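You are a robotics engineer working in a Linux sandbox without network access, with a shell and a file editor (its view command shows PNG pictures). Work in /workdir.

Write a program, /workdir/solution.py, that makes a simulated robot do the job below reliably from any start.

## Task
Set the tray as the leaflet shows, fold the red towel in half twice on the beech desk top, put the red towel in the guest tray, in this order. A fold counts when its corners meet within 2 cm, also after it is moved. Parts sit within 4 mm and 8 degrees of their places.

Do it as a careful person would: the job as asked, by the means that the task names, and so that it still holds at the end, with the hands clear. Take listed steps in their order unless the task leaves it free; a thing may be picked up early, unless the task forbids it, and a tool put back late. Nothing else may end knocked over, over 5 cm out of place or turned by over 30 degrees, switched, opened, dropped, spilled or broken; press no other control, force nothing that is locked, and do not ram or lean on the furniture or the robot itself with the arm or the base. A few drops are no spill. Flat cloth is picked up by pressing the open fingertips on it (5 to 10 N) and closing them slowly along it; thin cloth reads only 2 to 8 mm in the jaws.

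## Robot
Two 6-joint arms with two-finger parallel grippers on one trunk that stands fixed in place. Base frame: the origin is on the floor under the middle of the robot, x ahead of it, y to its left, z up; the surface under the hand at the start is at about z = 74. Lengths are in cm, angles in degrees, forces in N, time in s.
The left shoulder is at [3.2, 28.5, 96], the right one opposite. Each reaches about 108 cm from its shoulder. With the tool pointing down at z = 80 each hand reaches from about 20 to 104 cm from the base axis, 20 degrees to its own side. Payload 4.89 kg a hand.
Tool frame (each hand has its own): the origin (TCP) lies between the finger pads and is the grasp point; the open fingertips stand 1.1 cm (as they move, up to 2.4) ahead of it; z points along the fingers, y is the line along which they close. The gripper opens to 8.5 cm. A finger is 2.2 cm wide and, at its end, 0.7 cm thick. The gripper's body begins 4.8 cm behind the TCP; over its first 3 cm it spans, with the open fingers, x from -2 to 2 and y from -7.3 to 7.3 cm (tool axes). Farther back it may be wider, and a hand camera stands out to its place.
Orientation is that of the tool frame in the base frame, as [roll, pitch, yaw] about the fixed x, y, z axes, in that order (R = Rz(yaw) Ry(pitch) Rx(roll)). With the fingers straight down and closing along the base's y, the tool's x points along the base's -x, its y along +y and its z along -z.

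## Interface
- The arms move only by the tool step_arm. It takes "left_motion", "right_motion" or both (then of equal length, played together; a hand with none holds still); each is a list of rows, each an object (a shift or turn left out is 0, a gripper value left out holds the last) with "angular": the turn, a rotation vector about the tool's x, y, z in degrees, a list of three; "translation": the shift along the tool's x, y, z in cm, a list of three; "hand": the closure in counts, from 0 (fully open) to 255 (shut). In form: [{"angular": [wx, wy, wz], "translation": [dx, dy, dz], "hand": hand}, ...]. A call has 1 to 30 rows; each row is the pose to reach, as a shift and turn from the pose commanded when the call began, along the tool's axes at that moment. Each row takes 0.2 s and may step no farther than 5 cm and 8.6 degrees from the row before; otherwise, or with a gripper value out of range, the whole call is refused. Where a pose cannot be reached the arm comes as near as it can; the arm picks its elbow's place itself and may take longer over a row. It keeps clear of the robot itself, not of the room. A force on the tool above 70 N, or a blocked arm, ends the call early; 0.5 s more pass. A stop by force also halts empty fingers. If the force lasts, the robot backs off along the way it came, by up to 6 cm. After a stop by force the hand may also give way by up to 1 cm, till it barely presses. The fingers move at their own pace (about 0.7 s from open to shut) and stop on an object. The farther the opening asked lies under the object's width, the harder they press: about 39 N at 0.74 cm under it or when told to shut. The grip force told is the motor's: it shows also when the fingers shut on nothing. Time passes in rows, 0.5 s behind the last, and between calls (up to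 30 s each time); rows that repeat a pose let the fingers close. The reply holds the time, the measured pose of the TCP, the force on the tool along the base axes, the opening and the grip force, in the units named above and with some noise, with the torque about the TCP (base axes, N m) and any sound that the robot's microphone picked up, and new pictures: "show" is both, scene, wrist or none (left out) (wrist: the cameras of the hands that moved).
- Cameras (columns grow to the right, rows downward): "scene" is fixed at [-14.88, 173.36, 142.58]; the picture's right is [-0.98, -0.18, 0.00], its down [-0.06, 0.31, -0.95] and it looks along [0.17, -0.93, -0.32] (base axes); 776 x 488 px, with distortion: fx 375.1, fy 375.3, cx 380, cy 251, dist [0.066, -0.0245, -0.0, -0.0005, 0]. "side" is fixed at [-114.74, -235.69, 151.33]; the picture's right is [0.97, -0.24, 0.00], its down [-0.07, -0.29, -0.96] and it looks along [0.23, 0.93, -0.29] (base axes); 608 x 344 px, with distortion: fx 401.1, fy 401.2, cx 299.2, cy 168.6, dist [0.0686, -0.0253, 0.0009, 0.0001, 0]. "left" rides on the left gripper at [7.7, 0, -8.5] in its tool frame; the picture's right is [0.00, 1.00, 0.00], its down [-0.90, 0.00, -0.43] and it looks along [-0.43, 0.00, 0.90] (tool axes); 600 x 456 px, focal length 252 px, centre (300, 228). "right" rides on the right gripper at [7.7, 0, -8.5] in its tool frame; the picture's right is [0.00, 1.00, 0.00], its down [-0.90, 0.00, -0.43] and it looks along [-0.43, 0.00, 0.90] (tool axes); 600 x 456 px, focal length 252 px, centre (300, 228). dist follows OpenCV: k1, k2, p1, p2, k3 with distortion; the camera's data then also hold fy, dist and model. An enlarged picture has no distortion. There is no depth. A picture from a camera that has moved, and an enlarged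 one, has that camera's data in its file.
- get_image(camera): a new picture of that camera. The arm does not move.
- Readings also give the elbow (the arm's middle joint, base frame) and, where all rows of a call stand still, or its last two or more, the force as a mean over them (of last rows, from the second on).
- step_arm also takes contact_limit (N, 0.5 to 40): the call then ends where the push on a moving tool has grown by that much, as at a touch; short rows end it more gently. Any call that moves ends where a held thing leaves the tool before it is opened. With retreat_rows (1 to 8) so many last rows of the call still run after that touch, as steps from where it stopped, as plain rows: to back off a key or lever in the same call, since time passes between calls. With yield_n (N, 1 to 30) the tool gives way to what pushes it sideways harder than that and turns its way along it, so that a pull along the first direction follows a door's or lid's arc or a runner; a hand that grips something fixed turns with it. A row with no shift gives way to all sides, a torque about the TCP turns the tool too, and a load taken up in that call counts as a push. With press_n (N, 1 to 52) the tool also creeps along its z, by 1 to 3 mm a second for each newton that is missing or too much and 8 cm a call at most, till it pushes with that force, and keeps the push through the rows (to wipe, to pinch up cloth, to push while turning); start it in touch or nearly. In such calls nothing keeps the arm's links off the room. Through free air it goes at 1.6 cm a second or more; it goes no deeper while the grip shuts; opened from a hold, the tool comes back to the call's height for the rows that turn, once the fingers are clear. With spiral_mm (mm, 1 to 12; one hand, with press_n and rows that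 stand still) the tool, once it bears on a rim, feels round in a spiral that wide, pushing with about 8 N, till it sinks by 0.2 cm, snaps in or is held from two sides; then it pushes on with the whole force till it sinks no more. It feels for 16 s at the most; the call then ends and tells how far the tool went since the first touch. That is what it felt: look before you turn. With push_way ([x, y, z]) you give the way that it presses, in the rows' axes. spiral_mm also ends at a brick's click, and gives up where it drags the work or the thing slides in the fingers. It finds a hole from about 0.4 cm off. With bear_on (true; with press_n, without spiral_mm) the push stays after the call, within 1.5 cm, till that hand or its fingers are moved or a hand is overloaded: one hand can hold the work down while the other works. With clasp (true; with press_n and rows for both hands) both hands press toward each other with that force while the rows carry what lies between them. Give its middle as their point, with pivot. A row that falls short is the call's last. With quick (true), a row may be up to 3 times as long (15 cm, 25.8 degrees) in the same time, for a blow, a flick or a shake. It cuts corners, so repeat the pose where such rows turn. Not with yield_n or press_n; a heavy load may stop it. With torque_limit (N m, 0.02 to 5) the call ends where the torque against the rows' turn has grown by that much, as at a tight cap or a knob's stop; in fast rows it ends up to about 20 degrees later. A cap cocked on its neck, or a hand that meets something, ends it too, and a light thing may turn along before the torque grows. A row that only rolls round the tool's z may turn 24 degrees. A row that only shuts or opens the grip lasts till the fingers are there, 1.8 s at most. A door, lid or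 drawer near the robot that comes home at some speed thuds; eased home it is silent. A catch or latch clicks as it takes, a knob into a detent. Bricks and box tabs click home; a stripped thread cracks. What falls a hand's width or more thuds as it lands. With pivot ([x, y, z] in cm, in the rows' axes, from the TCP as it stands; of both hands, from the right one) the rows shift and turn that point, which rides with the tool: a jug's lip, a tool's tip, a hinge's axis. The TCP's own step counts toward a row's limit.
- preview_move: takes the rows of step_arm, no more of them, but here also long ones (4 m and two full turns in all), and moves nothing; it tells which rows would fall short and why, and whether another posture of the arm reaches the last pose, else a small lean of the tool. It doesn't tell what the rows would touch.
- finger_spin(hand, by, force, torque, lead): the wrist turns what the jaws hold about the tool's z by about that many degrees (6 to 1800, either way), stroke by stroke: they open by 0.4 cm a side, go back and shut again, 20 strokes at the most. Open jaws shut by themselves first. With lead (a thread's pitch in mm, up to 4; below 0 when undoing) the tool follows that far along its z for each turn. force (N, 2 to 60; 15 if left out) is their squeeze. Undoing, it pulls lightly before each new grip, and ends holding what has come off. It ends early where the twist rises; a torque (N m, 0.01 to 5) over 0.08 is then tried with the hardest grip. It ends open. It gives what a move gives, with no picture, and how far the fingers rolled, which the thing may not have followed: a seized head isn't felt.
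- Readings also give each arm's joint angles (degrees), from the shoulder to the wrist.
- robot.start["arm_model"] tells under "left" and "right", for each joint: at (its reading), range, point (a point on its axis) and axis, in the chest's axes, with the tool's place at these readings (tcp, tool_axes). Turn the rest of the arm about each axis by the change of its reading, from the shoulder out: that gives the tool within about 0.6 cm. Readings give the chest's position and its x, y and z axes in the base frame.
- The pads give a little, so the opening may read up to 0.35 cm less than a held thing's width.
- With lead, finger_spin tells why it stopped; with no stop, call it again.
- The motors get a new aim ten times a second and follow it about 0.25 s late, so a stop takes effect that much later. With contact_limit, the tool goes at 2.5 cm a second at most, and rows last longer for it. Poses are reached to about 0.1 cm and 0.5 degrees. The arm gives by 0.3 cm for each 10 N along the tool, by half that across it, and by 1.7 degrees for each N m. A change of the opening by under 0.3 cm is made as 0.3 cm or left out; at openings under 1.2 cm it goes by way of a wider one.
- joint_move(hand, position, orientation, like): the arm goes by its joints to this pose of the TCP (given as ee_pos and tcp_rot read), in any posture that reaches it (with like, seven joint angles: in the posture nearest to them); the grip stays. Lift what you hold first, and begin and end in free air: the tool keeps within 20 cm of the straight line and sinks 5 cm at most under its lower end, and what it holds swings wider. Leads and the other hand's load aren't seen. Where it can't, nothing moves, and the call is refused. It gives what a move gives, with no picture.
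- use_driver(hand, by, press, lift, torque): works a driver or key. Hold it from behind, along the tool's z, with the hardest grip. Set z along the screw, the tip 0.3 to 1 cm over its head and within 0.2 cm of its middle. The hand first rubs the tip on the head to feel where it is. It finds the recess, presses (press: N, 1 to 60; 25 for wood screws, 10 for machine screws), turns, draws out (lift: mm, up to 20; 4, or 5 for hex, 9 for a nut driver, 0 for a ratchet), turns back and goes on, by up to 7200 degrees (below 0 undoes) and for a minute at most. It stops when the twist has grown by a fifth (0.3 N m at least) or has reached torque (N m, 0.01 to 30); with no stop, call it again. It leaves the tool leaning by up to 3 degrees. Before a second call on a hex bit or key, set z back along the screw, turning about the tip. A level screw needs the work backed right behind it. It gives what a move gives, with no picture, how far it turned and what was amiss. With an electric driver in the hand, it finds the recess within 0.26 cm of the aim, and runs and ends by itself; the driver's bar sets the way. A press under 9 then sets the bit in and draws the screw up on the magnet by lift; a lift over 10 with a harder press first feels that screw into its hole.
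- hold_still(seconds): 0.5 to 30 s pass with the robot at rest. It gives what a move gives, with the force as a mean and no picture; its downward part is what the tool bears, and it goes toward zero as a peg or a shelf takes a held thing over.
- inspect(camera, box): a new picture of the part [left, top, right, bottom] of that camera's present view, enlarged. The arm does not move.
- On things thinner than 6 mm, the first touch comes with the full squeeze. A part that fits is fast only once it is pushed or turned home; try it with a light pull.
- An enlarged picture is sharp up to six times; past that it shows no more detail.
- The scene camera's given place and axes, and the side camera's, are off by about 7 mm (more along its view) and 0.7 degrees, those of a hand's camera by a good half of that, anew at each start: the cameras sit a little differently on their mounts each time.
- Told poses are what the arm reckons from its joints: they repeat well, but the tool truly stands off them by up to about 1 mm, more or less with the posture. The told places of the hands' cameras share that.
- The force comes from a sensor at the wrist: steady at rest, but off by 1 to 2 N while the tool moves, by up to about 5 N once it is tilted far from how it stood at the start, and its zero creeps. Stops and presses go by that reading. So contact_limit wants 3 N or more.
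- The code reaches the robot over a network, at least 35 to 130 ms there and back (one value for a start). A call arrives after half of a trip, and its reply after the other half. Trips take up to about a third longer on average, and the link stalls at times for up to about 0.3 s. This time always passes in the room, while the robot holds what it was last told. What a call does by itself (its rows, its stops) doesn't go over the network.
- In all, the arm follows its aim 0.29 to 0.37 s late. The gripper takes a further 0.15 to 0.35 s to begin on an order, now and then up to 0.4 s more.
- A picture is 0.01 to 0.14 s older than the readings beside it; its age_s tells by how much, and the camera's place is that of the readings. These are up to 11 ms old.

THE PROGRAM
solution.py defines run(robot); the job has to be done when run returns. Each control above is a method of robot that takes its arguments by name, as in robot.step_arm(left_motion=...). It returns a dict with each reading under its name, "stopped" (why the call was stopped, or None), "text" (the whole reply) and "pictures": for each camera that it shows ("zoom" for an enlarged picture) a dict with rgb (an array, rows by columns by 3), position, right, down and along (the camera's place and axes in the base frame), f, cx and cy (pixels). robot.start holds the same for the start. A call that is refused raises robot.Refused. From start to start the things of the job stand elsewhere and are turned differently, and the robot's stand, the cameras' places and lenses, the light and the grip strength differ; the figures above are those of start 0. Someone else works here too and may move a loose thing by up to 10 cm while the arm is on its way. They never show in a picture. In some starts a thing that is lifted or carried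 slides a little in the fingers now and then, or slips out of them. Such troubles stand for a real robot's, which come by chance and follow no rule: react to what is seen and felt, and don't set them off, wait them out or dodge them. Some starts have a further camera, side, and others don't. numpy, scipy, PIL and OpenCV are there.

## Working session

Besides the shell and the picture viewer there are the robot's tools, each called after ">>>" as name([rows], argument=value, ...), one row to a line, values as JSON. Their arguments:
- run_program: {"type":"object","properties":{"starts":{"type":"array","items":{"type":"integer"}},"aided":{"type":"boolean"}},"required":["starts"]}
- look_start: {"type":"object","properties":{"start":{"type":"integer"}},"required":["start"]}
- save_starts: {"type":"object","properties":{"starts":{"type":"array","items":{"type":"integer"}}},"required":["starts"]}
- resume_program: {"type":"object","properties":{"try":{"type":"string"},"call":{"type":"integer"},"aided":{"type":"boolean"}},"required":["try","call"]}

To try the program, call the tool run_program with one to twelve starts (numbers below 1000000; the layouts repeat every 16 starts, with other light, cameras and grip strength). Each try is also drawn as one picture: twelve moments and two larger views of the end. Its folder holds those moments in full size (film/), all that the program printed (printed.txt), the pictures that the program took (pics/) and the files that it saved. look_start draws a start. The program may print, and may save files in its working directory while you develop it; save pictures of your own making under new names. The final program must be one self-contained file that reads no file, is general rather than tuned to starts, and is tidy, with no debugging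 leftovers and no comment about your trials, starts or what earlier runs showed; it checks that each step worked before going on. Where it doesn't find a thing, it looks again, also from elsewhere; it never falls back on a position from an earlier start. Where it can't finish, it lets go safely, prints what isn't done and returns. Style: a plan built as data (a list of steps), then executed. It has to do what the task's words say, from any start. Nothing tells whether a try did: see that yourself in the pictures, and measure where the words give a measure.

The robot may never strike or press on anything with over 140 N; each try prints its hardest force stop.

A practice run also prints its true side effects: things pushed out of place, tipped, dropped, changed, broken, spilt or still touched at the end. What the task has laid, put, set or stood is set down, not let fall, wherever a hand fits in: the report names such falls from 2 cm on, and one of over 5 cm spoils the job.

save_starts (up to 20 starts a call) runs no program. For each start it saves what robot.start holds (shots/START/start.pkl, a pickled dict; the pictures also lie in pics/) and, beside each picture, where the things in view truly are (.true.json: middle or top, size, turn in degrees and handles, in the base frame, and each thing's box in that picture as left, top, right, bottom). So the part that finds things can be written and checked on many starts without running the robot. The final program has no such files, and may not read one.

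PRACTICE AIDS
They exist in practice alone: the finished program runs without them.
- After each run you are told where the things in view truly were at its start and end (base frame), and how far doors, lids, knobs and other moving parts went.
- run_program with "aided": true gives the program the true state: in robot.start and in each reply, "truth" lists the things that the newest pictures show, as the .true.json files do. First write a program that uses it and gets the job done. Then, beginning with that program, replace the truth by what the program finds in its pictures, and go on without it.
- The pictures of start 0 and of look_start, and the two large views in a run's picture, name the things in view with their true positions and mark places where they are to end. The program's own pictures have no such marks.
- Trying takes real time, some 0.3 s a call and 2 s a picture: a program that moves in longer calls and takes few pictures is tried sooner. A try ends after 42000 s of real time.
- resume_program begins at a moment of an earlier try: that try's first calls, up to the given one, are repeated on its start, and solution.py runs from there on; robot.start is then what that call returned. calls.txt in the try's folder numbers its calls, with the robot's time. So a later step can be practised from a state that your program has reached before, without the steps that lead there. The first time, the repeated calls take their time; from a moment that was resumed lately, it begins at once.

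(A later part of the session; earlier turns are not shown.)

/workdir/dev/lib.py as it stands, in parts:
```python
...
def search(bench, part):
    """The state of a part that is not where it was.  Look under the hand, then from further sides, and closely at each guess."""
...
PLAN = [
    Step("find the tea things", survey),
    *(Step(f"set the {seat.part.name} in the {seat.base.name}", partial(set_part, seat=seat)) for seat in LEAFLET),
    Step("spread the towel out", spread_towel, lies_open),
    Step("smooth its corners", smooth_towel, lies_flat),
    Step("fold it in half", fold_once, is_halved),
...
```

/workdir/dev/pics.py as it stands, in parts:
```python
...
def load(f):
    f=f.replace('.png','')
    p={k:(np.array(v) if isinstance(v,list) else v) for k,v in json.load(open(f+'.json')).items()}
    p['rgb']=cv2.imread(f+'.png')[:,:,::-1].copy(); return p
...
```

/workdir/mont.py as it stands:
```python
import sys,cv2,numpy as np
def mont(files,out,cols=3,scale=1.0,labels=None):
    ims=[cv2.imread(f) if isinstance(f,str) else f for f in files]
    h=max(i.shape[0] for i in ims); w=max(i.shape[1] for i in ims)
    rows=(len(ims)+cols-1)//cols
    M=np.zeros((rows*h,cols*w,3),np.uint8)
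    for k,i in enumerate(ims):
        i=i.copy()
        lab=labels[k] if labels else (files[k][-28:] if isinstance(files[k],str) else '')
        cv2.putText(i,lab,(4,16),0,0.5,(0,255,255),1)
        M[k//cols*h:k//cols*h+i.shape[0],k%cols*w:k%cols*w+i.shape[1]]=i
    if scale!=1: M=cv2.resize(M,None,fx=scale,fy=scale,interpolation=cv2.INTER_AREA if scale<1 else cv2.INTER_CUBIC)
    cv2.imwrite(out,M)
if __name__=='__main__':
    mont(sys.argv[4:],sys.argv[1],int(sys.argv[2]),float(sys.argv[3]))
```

```bash
cd /workdir && for s in $(seq 100 111); do echo == $s; python dev/story.py "fold it in half$" 055_start$s | sed -n '2,/STEP fold it in half again/p' | grep -v "STEP fold it in half again" | sed 's/| open? [^|]*//g; s/| corner[^|]*//g; s/| #[0-9]* STOP[^|]*//g' | cut -c1-420; done
```

```text
== 100
STEP fold it in half | pinched [0.23, 0.23] | mismatch [[0.17, -0.23], [0.12, 0.26]] 
  #118 0-3 (-0.8,-0.9,0.3)@59.0,5.4 1-2 (-0.4,-1.7,-0.2)@86.4,5.8 | stretched to 24.6 
  #120 0-3 (-1.1,-0.7,0.1)@58.1,-11.9 1-2 (-0.2,-2.3,-0.3)@85.5,-12.3 
  #121 0-3 (-0.7,-0.6,0.4)@54.6,-3.0 1-2 (-0.6,-0.6,0.3)@82.3,-3.1 | z125 | folded? share 0.499 [68.6 6.7] [27.2 19.5] -0.7 [27.3 27.3 19.3 19.8] even 0.65 
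== 101
STEP fold it in half | pinched [0.24, 0.24] | mismatch [[0.77, -0.55], [0.32, -0.47]] | z213 | z220 | flat? share 0.99 [26.9 39.4] | pinched [0.24, 0.32] | mismatch [[0.87, -0.39], [0.65, -0.51]] 
  #226 0-3 (1.1,1.0,-0.2)@88.0,6.6 1-2 (1.4,0.2,-0.4)@61.0,4.8 | stretched to 24.7 
  #228 0-3 (0.7,2.4,0.1)@86.8,-9.4 1-2 (1.5,0.3,-0.1)@60.2,-12.1 
  #229 0-3 (1.5,0.6,0.4)@83.6,-2.4 1-2 (1.6,-0.2,-0.5)@56.2,-3.0 
  #232 0-3 (1.5,0.5,0.4)@83.6,-2.5 1-2 (1.6,-0.2,-0.5)@56.2,-3.0 | z233 | folded? share 0.498 [69. 6.6] [27.5 19.4] -1.5 [27. 28. 19. 19.4] even 0.61 
== 102
STEP fold it in half | pinched [0.24, 0.24] | mismatch [[0.37, 0.66], [0.66, -0.03]] 
  #111 0-3 (-0.9,-0.2,0.5)@63.8,4.9 1-2 (-1.0,-1.6,0.1)@91.0,5.9 | stretched to 24.2 
  #113 0-3 (-0.8,-3.0,-0.1)@63.5,-13.3 1-2 (-1.0,-1.2,0.0)@90.2,-12.7 
  #114 0-3 (-1.5,0.5,0.2)@58.7,-1.6 1-2 (-1.4,-0.3,0.4)@86.1,-2.9 
  #117 0-3 (-1.4,0.4,0.2)@58.8,-1.7 1-2 (-1.4,-0.3,0.4)@86.1,-2.9 | z118 | folded? share 0.501 [73.2 7.2] [27.6 19.4] -2.8 [27.4 27.9 19.3 19. ] even 0.65 
== 103
STEP fold it in half | pinched [0.23, 0.23] | mismatch [[0.39, -0.1], [0.47, -0.15]] | z126 | z132 | flat? share 0.99 [26.8 39.3] | pinched [0.27, 0.27] | mismatch [[0.57, -0.01], [0.59, -0.15]] 
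  #138 0-3 (-1.1,-0.2,0.1)@59.7,3.5 1-2 (-0.3,-1.2,0.4)@87.2,5.0 | stretched to 24.6 
  #140 0-3 (-1.2,-0.6,0.0)@58.0,-11.0 1-2 (-0.5,-1.3,0.1)@85.5,-12.6 
  #141 0-3 (-0.7,-0.5,0.2)@54.4,-3.1 1-2 (-0.7,-0.1,0.1)@82.0,-2.8 
  #144 0-3 (-0.8,-0.5,0.3)@54.4,-3.1 1-2 (-0.7,-0.2,0.1)@82.0,-2.9 | z145 | folded? share 0.508 [68.6 6.7] [27.2 19.8] -0.7 [27.5 27.3 19.3 19.6] even 0.65 
== 104
STEP fold it in half | pinched [0.24, 0.29] | mismatch [[-0.54, -0.08], [-0.8, -0.14]] | z159 | z165 | flat? share 0.99 [26.8 39.3] | pinched [0.24, 0.24] | mismatch [[-0.63, 0.1], [-0.63, -0.12]] 
  #171 0-3 (0.7,-2.5,0.0)@86.4,5.0 1-2 (0.9,-0.4,-0.7)@59.3,6.8 | stretched to 24.3 
  #173 0-3 (0.6,-2.5,0.4)@86.3,-13.3 1-2 (1.2,-1.2,-0.3)@59.7,-13.3 
  #174 0-3 (0.6,-0.3,0.2)@82.2,-3.3 1-2 (0.5,-1.4,0.9)@54.7,-2.6 
  #177 0-3 (0.6,-0.3,0.2)@82.2,-3.3 1-2 (0.5,-1.3,0.9)@54.8,-2.6 | z178 | folded? share 0.494 [68.5 7.1] [27.1 19.4] -1.1 [27.3 27.1 19.2 19.3] even 0.64 
== 105
STEP fold it in half | pinched [0.32, 0.29] | mismatch [[0.12, 0.0], [-0.12, 0.15]] 
  #113 0-3 (-0.6,-0.6,0.6)@58.5,4.8 1-2 (-0.4,-1.2,0.0)@86.1,4.8 | stretched to 24.5 
  #115 0-3 (-0.5,-1.1,0.7)@58.5,-13.7 1-2 (-0.3,-1.3,0.0)@85.7,-12.6 
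  #116 0-3 (-0.8,0.0,0.4)@54.5,-2.9 1-2 (-0.7,-0.5,0.1)@82.2,-3.2 
  #119 0-3 (-0.8,-0.1,0.3)@54.5,-3.0 1-2 (-0.7,-0.5,0.1)@82.2,-3.2 | z120 | folded? share 0.502 [68.6 6.5] [27.2 19.6] -0.7 [27. 27.5 19.2 19.8] even 0.65 
== 106
STEP fold it in half | pinched [0.25, 0.25] | mismatch [[-0.21, -0.16], [-0.17, 0.7]] | z120 | z128 | flat? share 0.99 [26.9 39.3] | pinched [0.25, 0.25] | mismatch [[0.02, -0.24], [0.25, -0.09]] 
  #135 0-3 (-1.1,-0.1,0.3)@59.5,6.1 1-2 (-0.7,-4.1,-0.5)@86.4,4.6 | stretched to 25.6 
  #137 0-3 (-1.2,-0.4,0.2)@57.9,-11.3 1-2 (-0.8,-3.4,-0.2)@84.8,-13.3 
  #138 0-3 (-0.7,-0.4,0.5)@54.5,-3.0 1-2 (-0.7,-1.0,0.6)@82.0,-3.1 | z142 | folded? share 0.506 [68.5 6.5] [27.5 19.5] -0.4 [27.5 27.7 19.3 19.8] even 0.64 
== 107
STEP fold it in half | pinched [0.24, 0.24] | mismatch [[-0.27, -0.33], [-0.39, 0.44]] | z173 | z180 | flat? share 1.00 [27.2 39.4] | pinched [0.32, 0.24] | mismatch [[-0.34, -0.24], [-0.35, 0.5]] 
  #186 0-3 (1.5,-3.5,-0.1)@88.4,4.6 1-2 (1.8,0.2,0.4)@62.3,6.5 | stretched to 24.5 
  #188 0-3 (1.8,-3.6,-0.1)@86.0,-12.5 1-2 (1.9,-0.7,0.5)@60.8,-10.2 
  #189 0-3 (2.5,-2.1,0.2)@82.4,-3.2 1-2 (2.1,-0.3,0.6)@56.2,-2.0 
  #192 0-3 (2.5,-2.1,0.2)@82.4,-3.2 1-2 (2.1,-0.2,0.5)@56.2,-1.9 | z193 | folded? share 0.504 [68.5 6.9] [27. 19.8] -0.0 [27. 26.9 19.5 19.7] even 0.67 
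== 108
STEP fold it in half | pinched [0.23, 0.29] | mismatch [[-0.68, -0.08], [-0.93, 0.34]] 
  #122 0-3 (0.9,-2.4,-0.3)@88.3,5.4 1-2 (0.6,-0.2,0.0)@61.1,6.6 | stretched to 24.3 
  #124 0-3 (1.0,-2.6,0.0)@87.0,-12.6 1-2 (0.8,-0.6,0.1)@60.1,-12.7 
  #125 0-3 (0.8,-0.4,0.2)@83.1,-3.3 1-2 (0.8,-1.0,0.4)@55.7,-2.9 
  #128 0-3 (0.8,-0.4,0.2)@83.1,-3.3 1-2 (0.9,-1.1,0.2)@55.7,-3.0 | z129 | folded? share 0.493 [69. 6.7] [27. 19.5] 0.2 [27. 27. 19.3 19.4] even 0.64 
== 109
STEP fold it in half | pinched [0.29, 0.29] | mismatch [[0.02, -0.1], [-0.13, -0.13]] | z170 | z177 | flat? share 1.00 [27.1 39.5] | pinched [0.32, 0.26] | mismatch [[-0.0, 0.07], [-0.34, -0.19]] 
  #184 0-3 (-0.7,1.5,0.3)@61.3,7.7 1-2 (-0.1,1.9,-0.1)@88.4,5.9 | stretched to 24.9 
  #186 0-3 (-0.8,2.0,0.2)@58.1,-11.6 1-2 (-0.2,2.2,-0.1)@84.7,-11.0 
  #187 0-3 (0.3,1.3,-1.0)@55.0,-1.4 1-2 (-0.3,0.1,-0.2)@81.0,-3.0 
  #190 0-3 (1.3,1.4,-1.0)@56.1,-1.4 1-2 (-0.3,0.2,-0.2)@81.0,-3.0 | z191 | folded? share 0.479 [68. 6.8] [26.3 19.4] -1.2 [27.1 25.5 19.5 19. ] even 0.63 | SETBACK the towel does not lie as it should | z197 | flat? share 0.48 [26.3 19.3] 
STEP spread the towel out
== 110
STEP fold it in half | pinched [0.24, 0.24] | mismatch [[-0.59, 0.03], [-0.33, 0.09]] | z137 | z143 | flat? share 0.99 [27. 39.2] | SETBACK the towel does not lie flat any more | z149 | flat? share 0.98 [26.9 38.9] 
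STEP fold it in half | pinched [0.24, 0.24] | mismatch [[-0.91, -0.27], [-0.42, 0.04]] | z160 | z166 | flat? share 1.00 [27.1 39.2] | SETBACK the towel does not lie flat any more | z172 | flat? share 0.98 [26.9 38.9] 
STEP smooth its corners | z177 | clamped [0.16, 0.2] | stretched to 38.5 | z195 | flat? share 1.00 [27.2 39.1] | flat? share 1.00 [27.2 39.1] 
STEP fold it in half | pinched [0.24, 0.24] | mismatch [[0.27, 0.0], [0.4, 0.03]] | z206 | z213 | flat? share 1.00 [27.1 39.4] | pinched [0.24, 0.24] | mismatch [[0.48, 0.14], [0.6, 0.01]] 
  #219 0-3 (-0.9,0.5,-0.1)@59.5,5.5 1-2 (-0.7,-3.4,0.3)@86.4,4.5 | stretched to 24.9 
  #221 0-3 (-0.8,0.5,-0.3)@58.9,-12.6 1-2 (-0.5,-3.0,0.2)@85.5,-13.6 
  #222 0-3 (0.2,-1.5,-0.5)@55.2,-3.2 1-2 (-0.6,-0.1,1.2)@82.1,-2.8 
  #225 0-3 (0.2,-1.5,-0.5)@55.3,-3.2 1-2 (-0.6,-0.2,1.2)@82.1,-2.9 | z226 | folded? share 0.499 [68.7 6.6] [27.2 19.4] -0.5 [28. 27.2 18.8 19.5] even 0.65 
== 111
STEP fold it in half | pinched [0.25, 0.32] | mismatch [[0.43, 0.56], [0.43, 0.53]] 
  #114 0-3 (-1.3,-0.1,1.0)@65.1,6.1 1-2 (-1.2,-2.6,0.1)@92.4,4.4 | stretched to 24.0 
  #116 0-3 (-1.2,-0.6,0.3)@63.3,-11.3 1-2 (-0.8,-1.0,0.0)@90.6,-12.7 
  #117 0-3 (-1.2,1.2,0.0)@59.4,-1.3 1-2 (-1.4,0.9,0.6)@87.0,-0.6 
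  #120 0-3 (-1.2,1.1,0.1)@59.5,-1.3 1-2 (-1.4,0.9,0.6)@87.0,-0.7 | z121 | folded? share 0.493 [73.8 7.8] [28. 18.9] -1.1 [27.5 28.3 18.2 19.3] even 0.58 
```

```bash
cd /workdir/dev && cat sh4.py p.py && python sh4.py 3 3 0 0 055_start107:180,193,219 055_start101:220,233,259 2>&1 | tail -3; ls ../runs/055_start107/pics | tail -30
```

```text
"""sh4.py k cols dx dy RUN_start:n,n ...: rectified zooms centred on the towel"""
from util import *
k=float(sys.argv[1]); ims=[]; names=[]; dx,dy=map(int,sys.argv[3:5])
for a in sys.argv[5:]:
    r,ns=a.split(':'); d='/workdir/runs/'+r; log=open(d+'/log.txt').read()
    for n in ns.split(','):
        h=re.search(r'^#%s .*inspect.* camera=(\w+)'%n,log,re.M).group(1)
        v=view(d,int(n),h,key='zoom'); c=truth(v.reply)['red towel']['centre']; x0,y0=int(c[0]-dx/2),int(c[1]-dy/2)
        ims.append(rect(v,x0,x0+dx,y0,y0+dy,k=k,z=74.4)); names.append(r.split('start')[-1]+' #'+n)
mont(ims,'/workdir/view/a.png',int(sys.argv[2]),1.0,names)
"""p.py RUN cols scale n:key ...: raw pictures of replies"""
from util import *
d='/workdir/runs/'+sys.argv[1]; ims=[]; names=[]
for a in sys.argv[4:]:
    n,k=a.split(':'); k={'l':'left','r':'right','z':'zoom','s':'scene','d':'side'}[k]
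    ims.append(reply(d,int(n))['pictures'][k]['rgb'][:,:,::-1].copy()); names.append(a)
mont(ims,'/workdir/view/a.png',int(sys.argv[2]),float(sys.argv[3]),names)
           ~~~~~~~~~^^^^^^^^^^^^^^^^^^^^^^^^^^^^^^^^^^^^^^^^^^^^^^^^^^^^^^^^^^^^^^^^^^^^^^^^^^^^^^^^^^^^^^^^^^
cv2.error: OpenCV(4.12.0) /io/opencv/modules/imgproc/src/imgwarp.cpp:1703: error: (-215:Assertion failed) !_map1.empty() in function 'remap'

262_zoom.json
262_zoom.png
264_right.json
264_right.png
265_right.json
265_right.png
266_right.json
266_right.png
268_right.json
268_right.png
269_right.json
269_right.png
270_right.json
270_right.png
271_zoom.json
271_zoom.png
272_right.json
272_right.png
273_zoom.json
273_zoom.png
275_right.json
275_right.png
276_right.json
276_right.png
277_left.json
277_left.png
277_right.json
277_right.png
278_zoom.json
278_zoom.png
```

```bash
cd /workdir/dev && python sh4.py 12 3 36 46 055_start107:180,193,219 055_start101:220,233,259 2>&1 | tail -3
```

```text
(no output)
```

View /workdir/view/a.png

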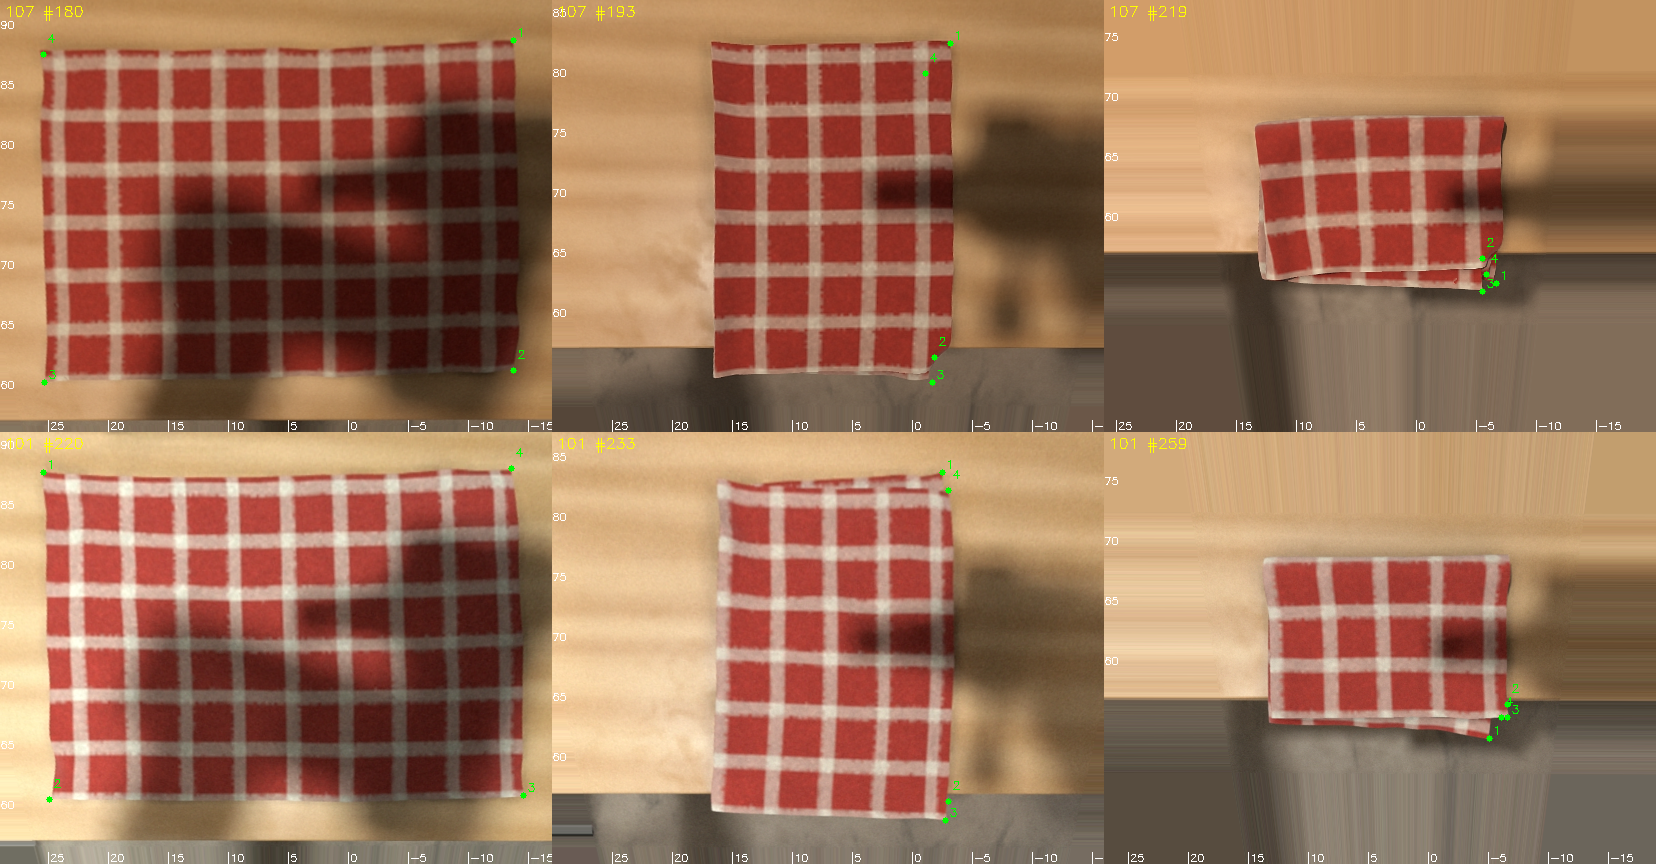

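```bash
cd /workdir && python - <<'E'
import re,ast,numpy as np
for s in range(100,112):
    L=open(f'runs/055_start{s}/log.txt').read().split('\n'); out=f'{s}:'; on=False; n=0; cs=[]
    for l in L:
        m=re.match(r'#(\d+)',l)
        if m: n=int(m.group(1))
        if l.startswith('STEP spread'): on=True
        if l.startswith('STEP fold it in half again'): break
        if not on: continue
        if l.startswith('STEP'): out+=' |'+l[5:11]
        elif 'TRUTH' in l:
            C=np.array(ast.literal_eval(re.search(r'TRUTH (\[\[.*\]\])',l).group(1)))
            d=lambda a,b:np.linalg.norm(C[a]-C[b])
            if d(0,2)>35 and d(1,3)>35: out+=' #%d[%.1f %.1f z %s]'%(n,d(0,2),d(1,3),' '.join('%.1f'%(z-74.1) for z in C[:,2]))
            else: out+=' #%d'%n
        elif 'clamped' in l: out+=' TURN'
        elif 'SETBACK' in l: out+=' SB'
    print(out)
E
```

```text
100: |spread #60 #69 #81 #94[41.5 39.4 z 3.8 0.0 0.0 2.3] |smooth TURN #112[47.9 47.6 z 0.7 0.1 0.1 0.0] |fold i #125
101: |spread #56 #65 #77 #91 #103 #111 #123 #135[37.1 36.9 z 0.4 3.1 1.1 2.1] #147 #155 #167 SB |spread #173 #185[45.2 42.9 z 0.5 2.6 4.5 0.8] |smooth TURN #203[48.0 47.0 z 0.4 0.0 0.6 0.0] |fold i #213[42.5 41.6 z 0.4 0.0 0.7 0.0] #220[48.2 47.4 z 0.5 0.0 0.6 0.0] #233
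102: |spread #55 #63 #75 #87[41.4 42.6 z 0.3 0.1 0.0 2.2] |smooth TURN #105[48.5 47.6 z 0.0 0.0 0.3 0.4] |fold i #118
103: |spread #56 #64 #76 SB |spread #86 #98[43.0 41.9 z 2.3 0.4 0.0 1.5] |smooth TURN #116[48.7 47.7 z 0.2 0.0 0.6 0.0] |fold i #126[43.0 41.8 z 0.3 0.0 0.7 0.0] #132[48.3 47.3 z 0.2 0.0 0.6 0.0] #145
104: |spread #55 #63 #75 #88[38.3 37.3 z 0.4 0.0 0.0 1.2] #96 #109 #122[38.6 41.4 z 0.0 2.7 1.7 0.0] |smooth #130[38.6 41.4 z 0.0 2.7 1.7 0.0] TURN #149[48.2 47.9 z 0.5 0.0 0.7 0.0] |fold i #159[42.6 42.1 z 0.3 0.0 0.7 0.0] #165[48.2 48.0 z 0.1 0.0 0.6 0.0] #178
105: |spread #55 #63 #75 #89[42.3 39.5 z 1.4 0.4 0.0 0.9] |smooth TURN #107[48.0 48.1 z 0.6 0.0 0.7 0.0] |fold i #120
106: |spread #57 #66 #78 #91[42.6 42.9 z 0.7 0.0 0.0 2.8] |smooth TURN #109[47.9 47.5 z 0.3 0.4 1.0 0.0] |fold i #120[41.5 40.9 z 0.4 0.5 0.8 0.0] #128[47.7 47.5 z 0.4 0.4 0.5 0.0] #142
107: |spread #94 #102 #114 #128[42.3 39.0 z 1.1 0.0 0.0 2.1] #140[43.7 38.6 z 0.3 0.1 1.3 0.0] |smooth #145[43.7 38.7 z 0.3 0.1 1.3 0.0] TURN #163[48.5 47.2 z 0.0 0.0 0.3 1.0] |fold i #173[42.8 41.6 z 0.0 0.0 0.4 0.9] #180[48.4 47.3 z 0.0 0.0 0.3 0.9] #193
108: |spread #66 #74 #86 #98[44.0 40.9 z 0.0 1.2 1.6 0.0] |smooth TURN #116[48.2 47.2 z 0.4 0.0 0.6 0.4] |fold i #129
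109: |spread #76 #85 #97 SB |spread #108 #116 #128 #141[41.9 44.5 z 3.1 0.2 0.2 0.7] |smooth TURN #160[47.5 48.2 z 0.9 0.0 0.0 0.0] |fold i #170[42.1 42.6 z 1.0 0.0 0.0 0.0] #177[47.7 48.1 z 1.2 0.0 0.0 0.0] #191 SB #197 |spread
110: |spread #55 #63 #75 #83 #95 #108[45.4 41.4 z 0.0 1.4 1.5 0.0] |smooth TURN #127[48.1 46.5 z 0.7 0.0 0.0 1.0] |fold i #137[42.6 41.0 z 0.8 0.0 0.0 1.0] #143[48.0 46.8 z 0.8 0.0 0.0 1.0] SB #149[48.0 46.8 z 0.8 0.0 0.0 1.0] |fold i #160[42.5 41.0 z 0.7 0.0 0.0 1.0] #166[48.1 46.7 z 0.8 0.0 0.0 1.0] SB #172[48.1 46.7 z 0.8 0.0 0.0 1.0] |smooth #177[48.1 46.9 z 0.8 0.0 0.0 1.0] TURN #195[48.5 47.2 z 0.0 1.0 0.2 0.0] |fold i #206[42.0 40.8 z 0.0 1.0 0.3 0.0] #213[48.5 47.4 z 0.0 1.0 0.3 0.0] #226
111: |spread #55 #57 #65 #77 #89[41.4 42.7 z 1.5 0.0 0.1 0.9] |smooth TURN #107[48.2 47.7 z 0.1 0.4 0.0 0.2] |fold i #121
```

```bash
cd /workdir && ls dev/old dev/old/src_ctx8 && sed -n '/folding the towel/,/laying the towel in the tray/p' dev/old/src_ctx8/g_towel.py && cat dev/mock.py
```

```text
dev/old:
src_ctx3
src_ctx4
src_ctx5
src_ctx6
src_ctx7
src_ctx8

dev/old/src_ctx8:
a_head.py
b_motion.py
c_vision.py
d_bench.py
e_tray.py
f_cloth.py
g_towel.py
h_plan.py
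# ---------------------------------------------------------------- folding the towel

HALVED = np.array([19.5, TOWEL_SHORT])
QUARTERED = np.array([19.6, 13.5])
COMPARTMENT = np.array([24.4, 19.8])
SKEW = 12.0
JUT = 3.1  # how far the corners of several layers are to jut out over the desk's edge


def crease_ends(cloth, inset):
    """The near and the far end of the line that halves the towel between its left and its right edge."""
    away, left = cloth.box.axes
    ends = []
    for side in (-1.0, 1.0):
        middle = cloth.beside(1, side, 1.5, 4.5).mean()
        ends.append(middle * left + (cloth.span(side * away, left, middle - 2.5, middle + 2.5)[1] - inset) * side * away)
    return ends


def fold_once(bench):
    """Lift the towel by its middle line, so that its halves hang side by side, and lay it down over the desk's edge.

    It is laid askew, so that the left pair of corners juts out over the edge where the jaws can get under it.
    """
    near, far = crease_ends(bench.cloth, 1.6)
    yaw, way, angle = bearing(far - near), heading(SKEW), 90.0 + SKEW
    pinch(bench, {"left": (far, yaw, UPRIGHT), "right": (near, yaw, UPRIGHT)}, 5.0)
    line = Line(bench)
    line.width -= 0.3
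    line.go((line.middle, TOWEL_LONG / 2), angle=line.angle)
    line.stretch(line.width + 4.0)
    end = np.array([bench.front - JUT, work_centre(bench)[1] + 11.0]) + 18.0 * way - TOWEL_SHORT / 2 * across(way)
    line.go((end - 27.0 * way, 21.0), angle=angle)
    line.go(*((end - back * way, height) for back, height in ((26.0, 13.5), (19.0, 11.0), (4.0, 2.5), (0.0, 0.7))), angle=angle)
    let_go(bench, HANDS, 4.0)
    bench.folded = True
    see_towel(bench, "right", work_centre(bench) - 6.0 * AHEAD, 0.4)


def lies_folded(cloth, size, slack):
    """Whether an even layer lies uppermost, and the outline is this large at both sides and at the near edge."""
    sizes = np.array([*(np.ptp(cloth.beside(0, side)) for side in (1.0, -1.0)), np.ptp(cloth.beside(1, -1.0))])
    note('   folded? share %.3f' % cloth.share, cloth.box.centre.round(1), cloth.box.size.round(1), round(cloth.box.skew, 1), sizes.round(1), 'even %.2f' % cloth.weave(cloth.box.centre, 25.0)[1])
    return np.abs(sizes - size[[0, 0, 1]]).max() < slack and cloth.weave(cloth.box.centre, 25.0)[1] > 0.43


def is_halved(bench):
    return lies_folded(bench.cloth, HALVED, 1.5)


def slide(bench, xy, crest, shift, turn, height):
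    """Press on the crest of a crease, which ties the layers together, and slide and turn the towel by it.

    The cloth gives a little before it follows, so the hand goes that much farther.
    """
    note('   slide', xy.round(1), np.round(shift, 1), round(turn, 1))
    centre = turned(bench.cloth.box.centre, xy, turn) + shift
    touch(bench, {"right": (xy, wrap(bearing(crest) + 45.0, 180.0) + 45.0, UPRIGHT)}, 7.5)
    pose = bench.arms.pose("right")
    bench.go("right", pose_at(pose[:2] + shift + 0.6 * unit(shift), pose[2], pose[3] + turn + 5.0 * np.sign(turn), pose[4:]), step=0.8, press_n=6.0)
    see_towel(bench, "right", centre, height)


def jut_pair(bench):
    """Turn the halved towel till its left pair of corners juts out as far as the jaws need."""
    for _ in range(3):
        box = bench.cloth.box
        missing = bench.cloth.near_corners()[0][0] - bench.front + JUT + bench.farther
        note('   overhang %.2f' % (JUT + bench.farther - missing))
        if -0.9 < missing < 0.6:
            return
        turn = np.clip(box.skew + 3.2 * missing, 7.0, 21.0) - box.skew
        slide(bench, box.corner((1.0, 0.0), 2.0), box.axes[1], np.clip(2.0 * missing, -5.0, 5.0) * box.axes[1], turn, 0.4)
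    raise Trouble("the towel's corners do not jut out over the desk's edge")


def fold_twice(bench):
    """Turn the left half over onto the right: its corners in the right hand's jaws, its far end in the left hand's."""
    jut_pair(bench)
    arms, cloth = bench.arms, bench.cloth
    (away, left), yaw = cloth.box.axes, cloth.box.skew
    near_right, near_left = cloth.beside(1, -1.0, 0.7, 3.5)[0], cloth.beside(1, -1.0, 2.5, 5.5)[1]
    far, (far_right, far_left) = cloth.beside(0, 1.0, 3.0, 8.0)[1] - 3.5, cloth.beside(1, 1.0, 2.5, 5.5)
    start = clamp(bench, {"right": ((near_left - 1.6) * left, away)}, 2)["right"]
    end = start + (near_right + 1.3 - start @ left) * left + 0.7 * away
    touch(bench, {"left": (far * away + (far_left - 1.3) * left, yaw, 2.0 * left)}, 4.0)
    arms.grip_moving({"left": shifted(arms.pose("left"), -1.35 * left)}, 4.0, 1.3, press_n=PINCH_FORCE)
    arms.grip(["left"], 1.3, 0.0, press_n=PINCH_FORCE)
    far_start, far_end = fingertips(bench, "left"), (far + 0.4) * away + (far_right + 5.4) * left

    def arc(share):
        over, up, low = (1 - np.cos(np.pi * share)) / 2, np.sin(np.pi * share), 0.3 + 0.9 * share
        return {"right": level(bench, start + over * (end - start), low + 9.7 * up, away, 75.0 - 15.0 * share, 90.0 - 180.0 * share),
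                "left": hand_at(bench, "left", far_start + over * (far_end - far_start), low + 7.7 * up, yaw)}

    for shares in np.split(np.linspace(0.125, 1.0, 8), 2):
        carry(bench, along_path([arc(share) for share in shares]))
    arms.grip_moving({"left": shifted(arms.pose("left"), -1.5 * left, 0.3)}, 0.9, 3.0)
    bench.go("left", *(bench.within_reach("left", shifted(arms.pose("left"), -1.5 * left, z)) for z in (2.5, 6.0)), step=1.5, show="wrist")
    holder = {"left": (far * away + (far_right + 7.0) * left, yaw, UPRIGHT)}
    bench.go("left", *(hands_at(bench, holder, height, 3.0)["left"] for height in (7.0, 1.3)), step=2.5)
    bear(bench, ["left"], 5.0, bear_on=True, show="wrist")
    unclamp(bench)
    lift(bench, ["left"])
    see_towel(bench, "right", end + 8.0 * away + 5.0 * left, 0.8)


def is_quartered(bench):
    return lies_folded(bench.cloth, QUARTERED, 1.7)


# ---------------------------------------------------------------- laying the towel in the tray
"""kinematic mock: flat synthetic pictures, checks rows and reach"""
import sys,os,pickle,numpy as np,cv2
from scipy.spatial.transform import Rotation as R
FRONT=float(sys.argv[1]); TY=float(sys.argv[2])
os.makedirs('/tmp/m_start%s'%sys.argv[3],exist_ok=True); os.chdir('/tmp/m_start%s'%sys.argv[3]); open('log.txt','w')
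sys.path.insert(0,'/workdir'); import solution as S
sys.path.insert(0,'/workdir/dev'); from ik import Arm
IK={h:Arm(h) for h in S.HANDS}; POSES=[]
K=8; xs=np.arange(30,130,1/K); ys=np.arange(-90,90,1/K); X,Y=np.meshgrid(xs,ys,indexing='ij')
def draw(polys):
    im=np.zeros(X.shape+(3,),np.uint8); im[:]=(190,140,85); im[X<FRONT]=(90,88,85); im[(abs(X-FRONT-22.3)<18.5)&(abs(Y-TY)<10.5)]=(45,45,45)
    for P,ang in polys:
        m=np.zeros(X.shape,np.uint8); cv2.fillPoly(m,[np.int32([((p[1]+90)*K,(p[0]-30)*K) for p in P])],1)
        c,s=np.cos(np.radians(ang)),np.sin(np.radians(ang)); w=((X*c+Y*s)%4.4<1)|((Y*c-X*s)%4.4<1)
        im[(m>0)&~w]=(150,40,32); im[(m>0)&w]=(175,125,105)
    return im
def box(c,a,b,t=0):
    u,v=S.heading(t),S.heading(t+90); return [(tuple(np.array(c)+i*a/2*u+j*b/2*v)) for i,j in((1,1),(1,-1),(-1,-1),(-1,1))],t
F=FRONT; Yc=max(TY+36.5,6); OV=float(sys.argv[4]) if len(sys.argv)>4 else 3.1

IM={k:draw(s) for k,s in dict(start=[([(F+32,36),(F+14,42),(F+8,18),(F+18,14)],20)],
 trail=[([(F+17,Yc+27),(F+8,Yc+2),(F+16,Yc-16),(F+26,Yc+4)],30)],
 diag=[([(F+8,Yc+23.7),(F+8,Yc-23.7),(F+30.3,Yc-8)],-35),([(F+8,Yc+23.7),(F+8,Yc-23.7),(F+30.3,Yc+8)],35)],
 flat=[box((F+17,Yc),27.5,39.3)], half=[box((F-2.6+13.75,Yc),27.5,19.5,1)], quart=[box((F-2.6+6.75,Yc-3),13.5,19.6)], tray=[box((F+16.7,TY),19.6,13.5)]).items()}
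def after(name,stage,before=False):
    f=getattr(S,name)
    def g(*a,**k):
        st=stage() if callable(stage) else stage
        if before: rob.next=st
        r=f(*a,**k)
        if not before: rob.stage=st
        return r
    setattr(S,name,g)
after('trail','trail'); after('lay_diagonal','diag'); after('lay_flat','flat'); _mm=S.mismatch
def mm(b,l):
    r=_mm(b,l); rob.k=getattr(rob,'k',0)+1
    if rob.k==2: rob.next='half'
    return r
S.mismatch=mm
after('unclamp',lambda:'quart' if rob.stage[:4]=='half' else 'tray')
S.seen_tail=lambda b,h,g:g
S.force_redo=lambda t:t==1
S.Cloth.stripe_near=lambda s,p,a,r:p
_see=S.see_towel
def see(*a,**k):
    if rob.next: rob.stage,rob.next=rob.next,None
    return _see(*a,**k)
S.see_towel=see
class Robot:
    Refused=ValueError
    def __init__(s):
        s.start=pickle.load(open('/workdir/shots/0/start.pkl','rb')); s.t=0; s.stage='start'; s.next=None; s.F={}
        s.p={h:np.array(s.start[h+'_ee_pos'],float) for h in S.HANDS}; s.R={h:R.from_euler('xyz',s.start[h+'_tcp_rot'],degrees=True).as_matrix() for h in S.HANDS}; s.o=dict.fromkeys(S.HANDS,8.5); s.worst={}
    def pic(s,h):
        A=s.R[h]; eye=s.p[h]+A@[7.7,0,-8.5]; ax=[A@np.array(v) for v in([0,1,0],[-.903,0,-.43],[-.43,0,.903])]
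        u,v=np.meshgrid((np.arange(600)-299.5)/252,(np.arange(456)-227.5)/252); d=u[...,None]*ax[0]+v[...,None]*ax[1]+ax[2]
        P=eye+d*((74-eye[2])/np.minimum(d[...,2:],-.01))
        return dict(rgb=cv2.remap(IM[s.stage],np.float32((P[...,1]+90)*K),np.float32((P[...,0]-30)*K),1,borderMode=cv2.BORDER_REPLICATE),position=eye,right=ax[0],down=ax[1],along=ax[2],f=252,cx=300,cy=228)
    def reply(s,hs=()):
        r=dict(t=round(s.t,1),stopped=None,text='',pictures={h:s.pic(h) for h in hs})
        for h in S.HANDS: r.update({h+'_ee_pos':s.p[h].round(2).tolist(),h+'_tcp_rot':R.from_matrix(s.R[h]).as_euler('xyz',degrees=True).round(1).tolist(),h+'_force':[0,0,s.F.get(h,0)],h+'_opening':max(s.o[h],.4),h+'_grasp_force':0})
        return r
    def inspect(s,**k): return s.reply()
    def get_image(s,camera): return s.reply([camera])
    def step_arm(s,show=None,**k):
        hs=[h for h in S.HANDS if h+'_motion' in k]; adv=False
        for h in hs:
            rows=k[h+'_motion'][:2 if 'contact_limit' in k else 99]; assert 1<=len(rows)<=30; p0,R0=s.p[h],s.R[h]; was=s.o[h]; worst=(99,)
            for r in rows:
                p=p0+R0@r['translation']; A=R0@R.from_rotvec(r['angular'],degrees=True).as_matrix()
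                assert np.linalg.norm(p-s.p[h])<5 and np.degrees(R.from_matrix(s.R[h].T@A).magnitude())<8.6,(p-s.p[h])
                s.p[h],s.R[h]=p,A
                a=IK[h]; a.solve(p,A); worst=min(worst,(round(a.margin.min() if a.err<0.3 else -99,1),int(a.margin.argmin()),p.round(1).tolist()))
                if 'hand' in r: s.o[h]=8.5*(1-r['hand']/255)
                lean=S.unit(A[:2,2])*np.degrees(np.arccos(min(1,-A[2,2]))); yaw=S.bearing((S.swing(lean).T@A@S.TOOL_DOWN)[:,0])
                sp=s.arms.spare_reach(h,S.pose_at(p,p[2],yaw,lean))
                if sp<0.4 or abs(yaw)>140: print('  !!',h,p.round(1),round(yaw),lean.round(),round(sp,1),'stage',s.stage)
            if worst[0]<5: print('  joint',h,worst,S.Spy.me.n+1,s.stage)
            s.F[h]=k.get('press_n',0)
            if 'press_n' in k: s.p[h][2]=74+S.tip_length(s.o[h])
            adv|=was<.5 and s.o[h]>2
        d=np.linalg.norm(s.p['left']-s.p['right']); POSES.append((S.Spy.me.n+1,{h:(s.p[h].copy(),s.R[h].copy(),s.o[h]) for h in S.HANDS}))
        if d<15: print('  close',round(d,1),s.p['left'].round(),s.p['right'].round(),s.stage)
        s.t+=.2*len(rows)+.7
        return dict(s.reply(hs if show else ()),stopped='touch' if 'contact_limit' in k else None)
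rob=Robot(); spy=S.Spy(rob); b=S.Bench(spy); rob.arms=b.arms; b.overview(); b.front=FRONT
b.places={x:np.array([FRONT+34.8,TY+(-4.5 if x not in(S.POT,S.SMALL_RING) else 4.9),74.5]) for x in S.PARTS+S.RINGS}
for st in S.PLAN[5:]:
    S.note('STEP',st.name); getattr(S,st.action.__name__.replace("spread_once","spread_towel"))(b); print(st.name,st.holds(b),round(rob.t))
S.free_hands(b)
b.cloth.box.centre=np.array([F+17,Yc])
for s in S.CORNERS: S.sweep(b,S.Corner(np.array([F+17,Yc])+s*(13.8,19.7),-S.unit(s),90)); print(s,POSES[-2][1]['left' if s[1]>0 else 'right'][1][:,2].round(2))

pickle.dump(POSES,open('/workdir/dev/poses_%s.pkl'%sys.argv[3],'wb'))
```

```bash
cd /workdir && sed -i 's/x/x/' dev/t44.py && cat dev/t44.py | head -50; cat dev/util.py; cat dev/ik.py
```

```text
"""turn_over statistics: overhang, droop, reading, and the state of that corner afterwards"""
import re,ast,glob,numpy as np,pickle
rows=[]
for f in sorted(glob.glob('/workdir/runs/0[35][5623-4]*/log.txt')):
    d=f[:-8]
    try: front=pickle.load(open(d+'/state.pkl','rb'))['front']
    except Exception: continue
    front=57.3 if front<60 else 62.3
    L=open(f).read().split('\n'); step=''; T=[]; last=None
    for i,l in enumerate(L):
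        if l.startswith('STEP'): step=l
        m=re.search(r'^ +towel (\[\[.*\]\])',l)
        if m: T.append((i,np.array(ast.literal_eval(m.group(1)))))
        if 'clamped' in l and 'smooth' in step:
            rd=ast.literal_eval(l.split('clamped')[1].strip())
            j=max(k for k in range(i) if 'press_n=6' in L[k])
            C=[c for k,c in T if k>j][0]; B=[c for k,c in T if k<j][-1]
            nxt=[k for k in L[i:i+60] if 'TRUTH' in k]
            if not nxt or len(rd)<2: continue
            A=np.array(ast.literal_eval(re.search(r'(\[\[.*\]\])',nxt[0]).group(1)))
            near=sorted(np.argsort(C[:,0])[:2],key=lambda k:-C[k,1])
            for k,r in zip(near,rd):
                o=front-C[k,0]; dz=C[k,2]-74.1
                short=[np.linalg.norm(A[k,:2]-A[k^1,:2])-27.55,np.linalg.norm(A[k,:2]-A[3-k,:2])-39.5]
                rows.append((np.hypot(o,min(dz,0)),dz,r,B[k,2]-74.1,A[k,2]-74.1,*short,k,d.split('/')[-1]))
for r in sorted(rows): print('L %.1f droop %+.1f read %.2f z before %.1f after %.1f short %+.1f %+.1f c%d %s'%r)
import sys; sys.path[:0]=['/workdir/dev','/workdir']
from lib import *
import glob,pickle,time,os,re
from mont import mont
np.set_printoptions(precision=2,suppress=True,linewidth=200)
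def truth(r): return {(x['name']+('_top' if 'top' in x else '')):x for x in (r.get('truth') or [])}
def state(d):
    st=pickle.load(open(d+'/state.pkl','rb')); cams={}
    for h,(m,t) in st['cams'].items():
        cams[h]=Camera(); cams[h].mount=m; cams[h].tint=t
    return st,cams
def reply(d,n): return pickle.load(open(d+'/reply_%03d.pkl'%n,'rb'))
def view(d,n,h='right',cams=None,key=None):
    r=reply(d,n); cams=cams or state(d)[1]; p=r['pictures'][key or h]
    v=View(p,cams[h],r.get(h+'_opening',8.5)); v.bgr=p['rgb'][:,:,::-1].copy(); v.reply=r; return v
def dots(im,px,col=(0,255,0),k=1,r=1):
    for p in np.reshape(px,(-1,2)): cv2.circle(im,tuple(((p+.5)*k).astype(int).tolist()),r,col,-1)
def lastn(d,key):
    return [int(f[-7:-4]) for f in sorted(glob.glob(d+'/reply_*.pkl')) if key in pickle.load(open(f,'rb'))['pictures']]
def rect(v,x0=55,x1=98,y0=-22,y1=32,k=16,z=74.2,tr=None):
    g=plane(np.arange(x1,x0,-1/k),np.arange(y1,y0,-1/k),z); im=sample(v.bgr,v.project(g))
    for x in range(60,x1,5): cv2.putText(im,str(x),(0,int((x1-x)*k)+4),0,0.35,(255,255,255),1)
    for y in range(-50,y1,5): cv2.putText(im,'|%d'%y,(int((y1-y)*k)-1,im.shape[0]-3),0,0.35,(255,255,255),1)
    t=truth(v.reply).get('red towel')
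    if t:
        for i,c in enumerate(t['own_corners']):
            p=(int((y1-c[1])*k),int((x1-c[0])*k)); cv2.circle(im,p,3,(0,255,0),-1); cv2.putText(im,str(i+1),(p[0]+4,p[1]-4-8*(i%2)),0,0.4,(0,255,0),1)
    return im
import lib
lib.note=print; lib.snapshot=lambda *a:0
class B:
    rings=Bench.rings
    def __init__(s,d):
        st,s.cameras=state(d); s.desk=st['desk']; s.wood=st['wood']; s.front=st.get('front',57.3); s.places={x:st['places'][x.name] for x in PARTS+RINGS}
def mark(im,p,x1=98,y1=32,k=16,col=(255,255,0),d=None):
    q=lambda p:(int((y1-p[1])*k),int((x1-p[0])*k)); cv2.circle(im,q(p),4,col,1)
    if d is not None: cv2.line(im,q(p),q(p[:2]+3*d),col,1)
"""numeric IK on the arm model (dev only)"""
import numpy as np,pickle
from scipy.spatial.transform import Rotation as R
S0=pickle.load(open('/workdir/shots/0/start.pkl','rb'))
class Arm:
    def __init__(s,h):
        m=S0['arm_model'][h]; i=[0,1,3,4,5,6]; s.at=np.array(m['at'])[i]; s.rng=np.array(m['range'])[i]; s.pt=np.array(m['point'])[i]+S0['chest position']
        s.ax=np.array(m['axis'])[i]; s.ax/=np.linalg.norm(s.ax,axis=1)[:,None]; s.tcp=np.array(m['tcp'])+S0['chest position']; s.A=np.array(m['tool_axes']).T; s.q=s.at.copy()
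        u,_,v=np.linalg.svd(s.A); s.A=u@v
    def fk(s,q):
        M,t=np.eye(3),np.zeros(3); P=[];W=[]
        for a,p,d in zip(s.ax,s.pt,q-s.at):
            P.append(M@p+t); W.append(M@a); r=R.from_rotvec(a*d,degrees=True).as_matrix(); t=t+M@(p-r@p); M=M@r
        return M@s.tcp+t,M@s.A,np.array(P),np.array(W)
    def solve(s,p,A,n=30):
        for _ in range(n):
            x,B,P,W=s.fk(s.q); e=np.r_[p-x,30*R.from_matrix(A@B.T).as_rotvec()]
            if np.linalg.norm(e)<0.02: break
            J=np.r_[np.cross(W,x-P).T,30*W.T]; d=np.degrees(J.T@np.linalg.solve(J@J.T+0.5*np.eye(6),e)); s.q=s.q+d*min(1,15/np.abs(d).max())
        s.err=np.linalg.norm(e); s.margin=np.minimum(s.q-s.rng[:,0],s.rng[:,1]-s.q); s.P=P
        return s.q
```

```bash
cd /workdir
cp -r src dev/old/src_ctx10; python - <<'E'
import pickle,numpy as np
S=pickle.load(open('/workdir/shots/0/start.pkl','rb'))
for h in ('left','right'): print(S['arm_model'][h]['range'],S['arm_model'][h]['at'])
E
sed -i 's#runs/0\[35\]\[5623-4\]\*#runs/055*#' dev/t44.py; python dev/t44.py; grep -n "preview" -r dev/*.py | head
```

```text
[[-170.0, 170.0], [-95.0, 112.0], [0.0, 0.0], [2.0, 164.0], [-66.0, 273.0], [-170.0, 170.0], [-175.0, 175.0]] [11.8, 3.54, 0.0, 100.15, 103.69, 90.03, 11.87]
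[[-170.0, 170.0], [-95.0, 112.0], [0.0, 0.0], [2.0, 164.0], [-66.0, 273.0], [-170.0, 170.0], [-175.0, 175.0]] [-8.28, 3.91, 0.0, 97.55, 101.44, 90.05, -8.36]
L 1.7 droop -0.7 read 0.20 z before 0.0 after 0.5 short -0.1 +0.1 c0 055_start104
L 1.9 droop -1.4 read 0.16 z before 0.0 after 1.0 short -0.4 -0.4 c3 055_start110
L 1.9 droop -1.6 read 0.16 z before 0.0 after 0.7 short -0.2 -0.4 c0 055_start110
L 2.1 droop -0.9 read 0.15 z before 0.0 after 0.6 short +0.0 -0.3 c2 055_start103
L 2.1 droop -1.1 read 0.20 z before 0.0 after 0.4 short -0.2 -0.7 c3 055_start108
L 2.1 droop -1.0 read 0.16 z before 0.0 after 0.2 short +0.2 -0.7 c2 055_start110
L 2.2 droop -1.5 read 0.20 z before 0.0 after 1.0 short -0.5 -0.2 c3 055_start107
L 2.2 droop -0.7 read 0.15 z before 0.0 after 0.3 short +0.1 -0.4 c2 055_start102
L 2.2 droop -0.7 read 0.20 z before 0.0 after 0.7 short -0.1 -0.3 c2 055_start105
L 2.2 droop -1.0 read 0.20 z before 0.0 after 0.4 short -0.1 -0.7 c0 055_start108
L 2.3 droop -0.9 read 0.20 z before 0.0 after 0.1 short -1.0 -0.1 c2 055_start100
L 2.3 droop -0.4 read 0.16 z before 0.0 after 0.0 short -0.2 +0.1 c3 055_start104
L 2.4 droop +0.1 read 0.20 z before 0.4 after 0.0 short +0.2 -0.3 c1 055_start105
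L 2.4 droop +0.2 read 0.20 z before 0.0 after 1.0 short -0.4 -0.7 c1 055_start110
L 2.4 droop +1.2 read 0.20 z before 0.8 after 0.0 short -0.0 -0.8 c3 055_start101
L 2.4 droop -0.2 read 0.20 z before 0.0 after 0.1 short -0.2 -0.1 c1 055_start100
L 2.4 droop -0.8 read 0.21 z before 0.0 after 0.4 short -0.1 -0.8 c1 055_start106
L 2.4 droop -0.8 read 0.21 z before 0.0 after 1.0 short -0.5 -0.8 c2 055_start106
L 2.5 droop -0.5 read 0.19 z before 0.2 after 0.0 short -0.1 -0.9 c1 055_start109
L 2.5 droop -0.1 read 0.19 z before 0.4 after 0.0 short +0.2 -0.3 c1 055_start103
L 2.5 droop -0.2 read 0.19 z before 0.2 after 0.0 short -0.0 -0.9 c2 055_start109
L 2.5 droop -0.2 read 0.22 z before 0.0 after 0.4 short -0.1 -0.5 c1 055_start111
L 2.5 droop -0.4 read 0.22 z before 0.1 after 0.0 short -0.2 -0.5 c2 055_start111
L 2.6 droop +0.2 read 0.20 z before 0.5 after 0.4 short -1.0 -0.8 c0 055_start101
L 2.6 droop -1.0 read 0.20 z before 0.3 after 0.0 short -0.1 -0.2 c0 055_start107
L 2.9 droop -0.2 read 0.20 z before 0.1 after 0.0 short -0.1 -0.4 c1 055_start102
dev/e_prev.py:8:        r=raw.preview_move(**{h+'_motion':x for h,x in rows.items()}); t=r['text']
dev/e_prev2.py:10:            try: t=robot.preview_move(**rows)['text']
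dev/e_prev3.py:6:            r=robot.robot.preview_move(right_motion=[arms._row(a,p,None) for p in P])
```

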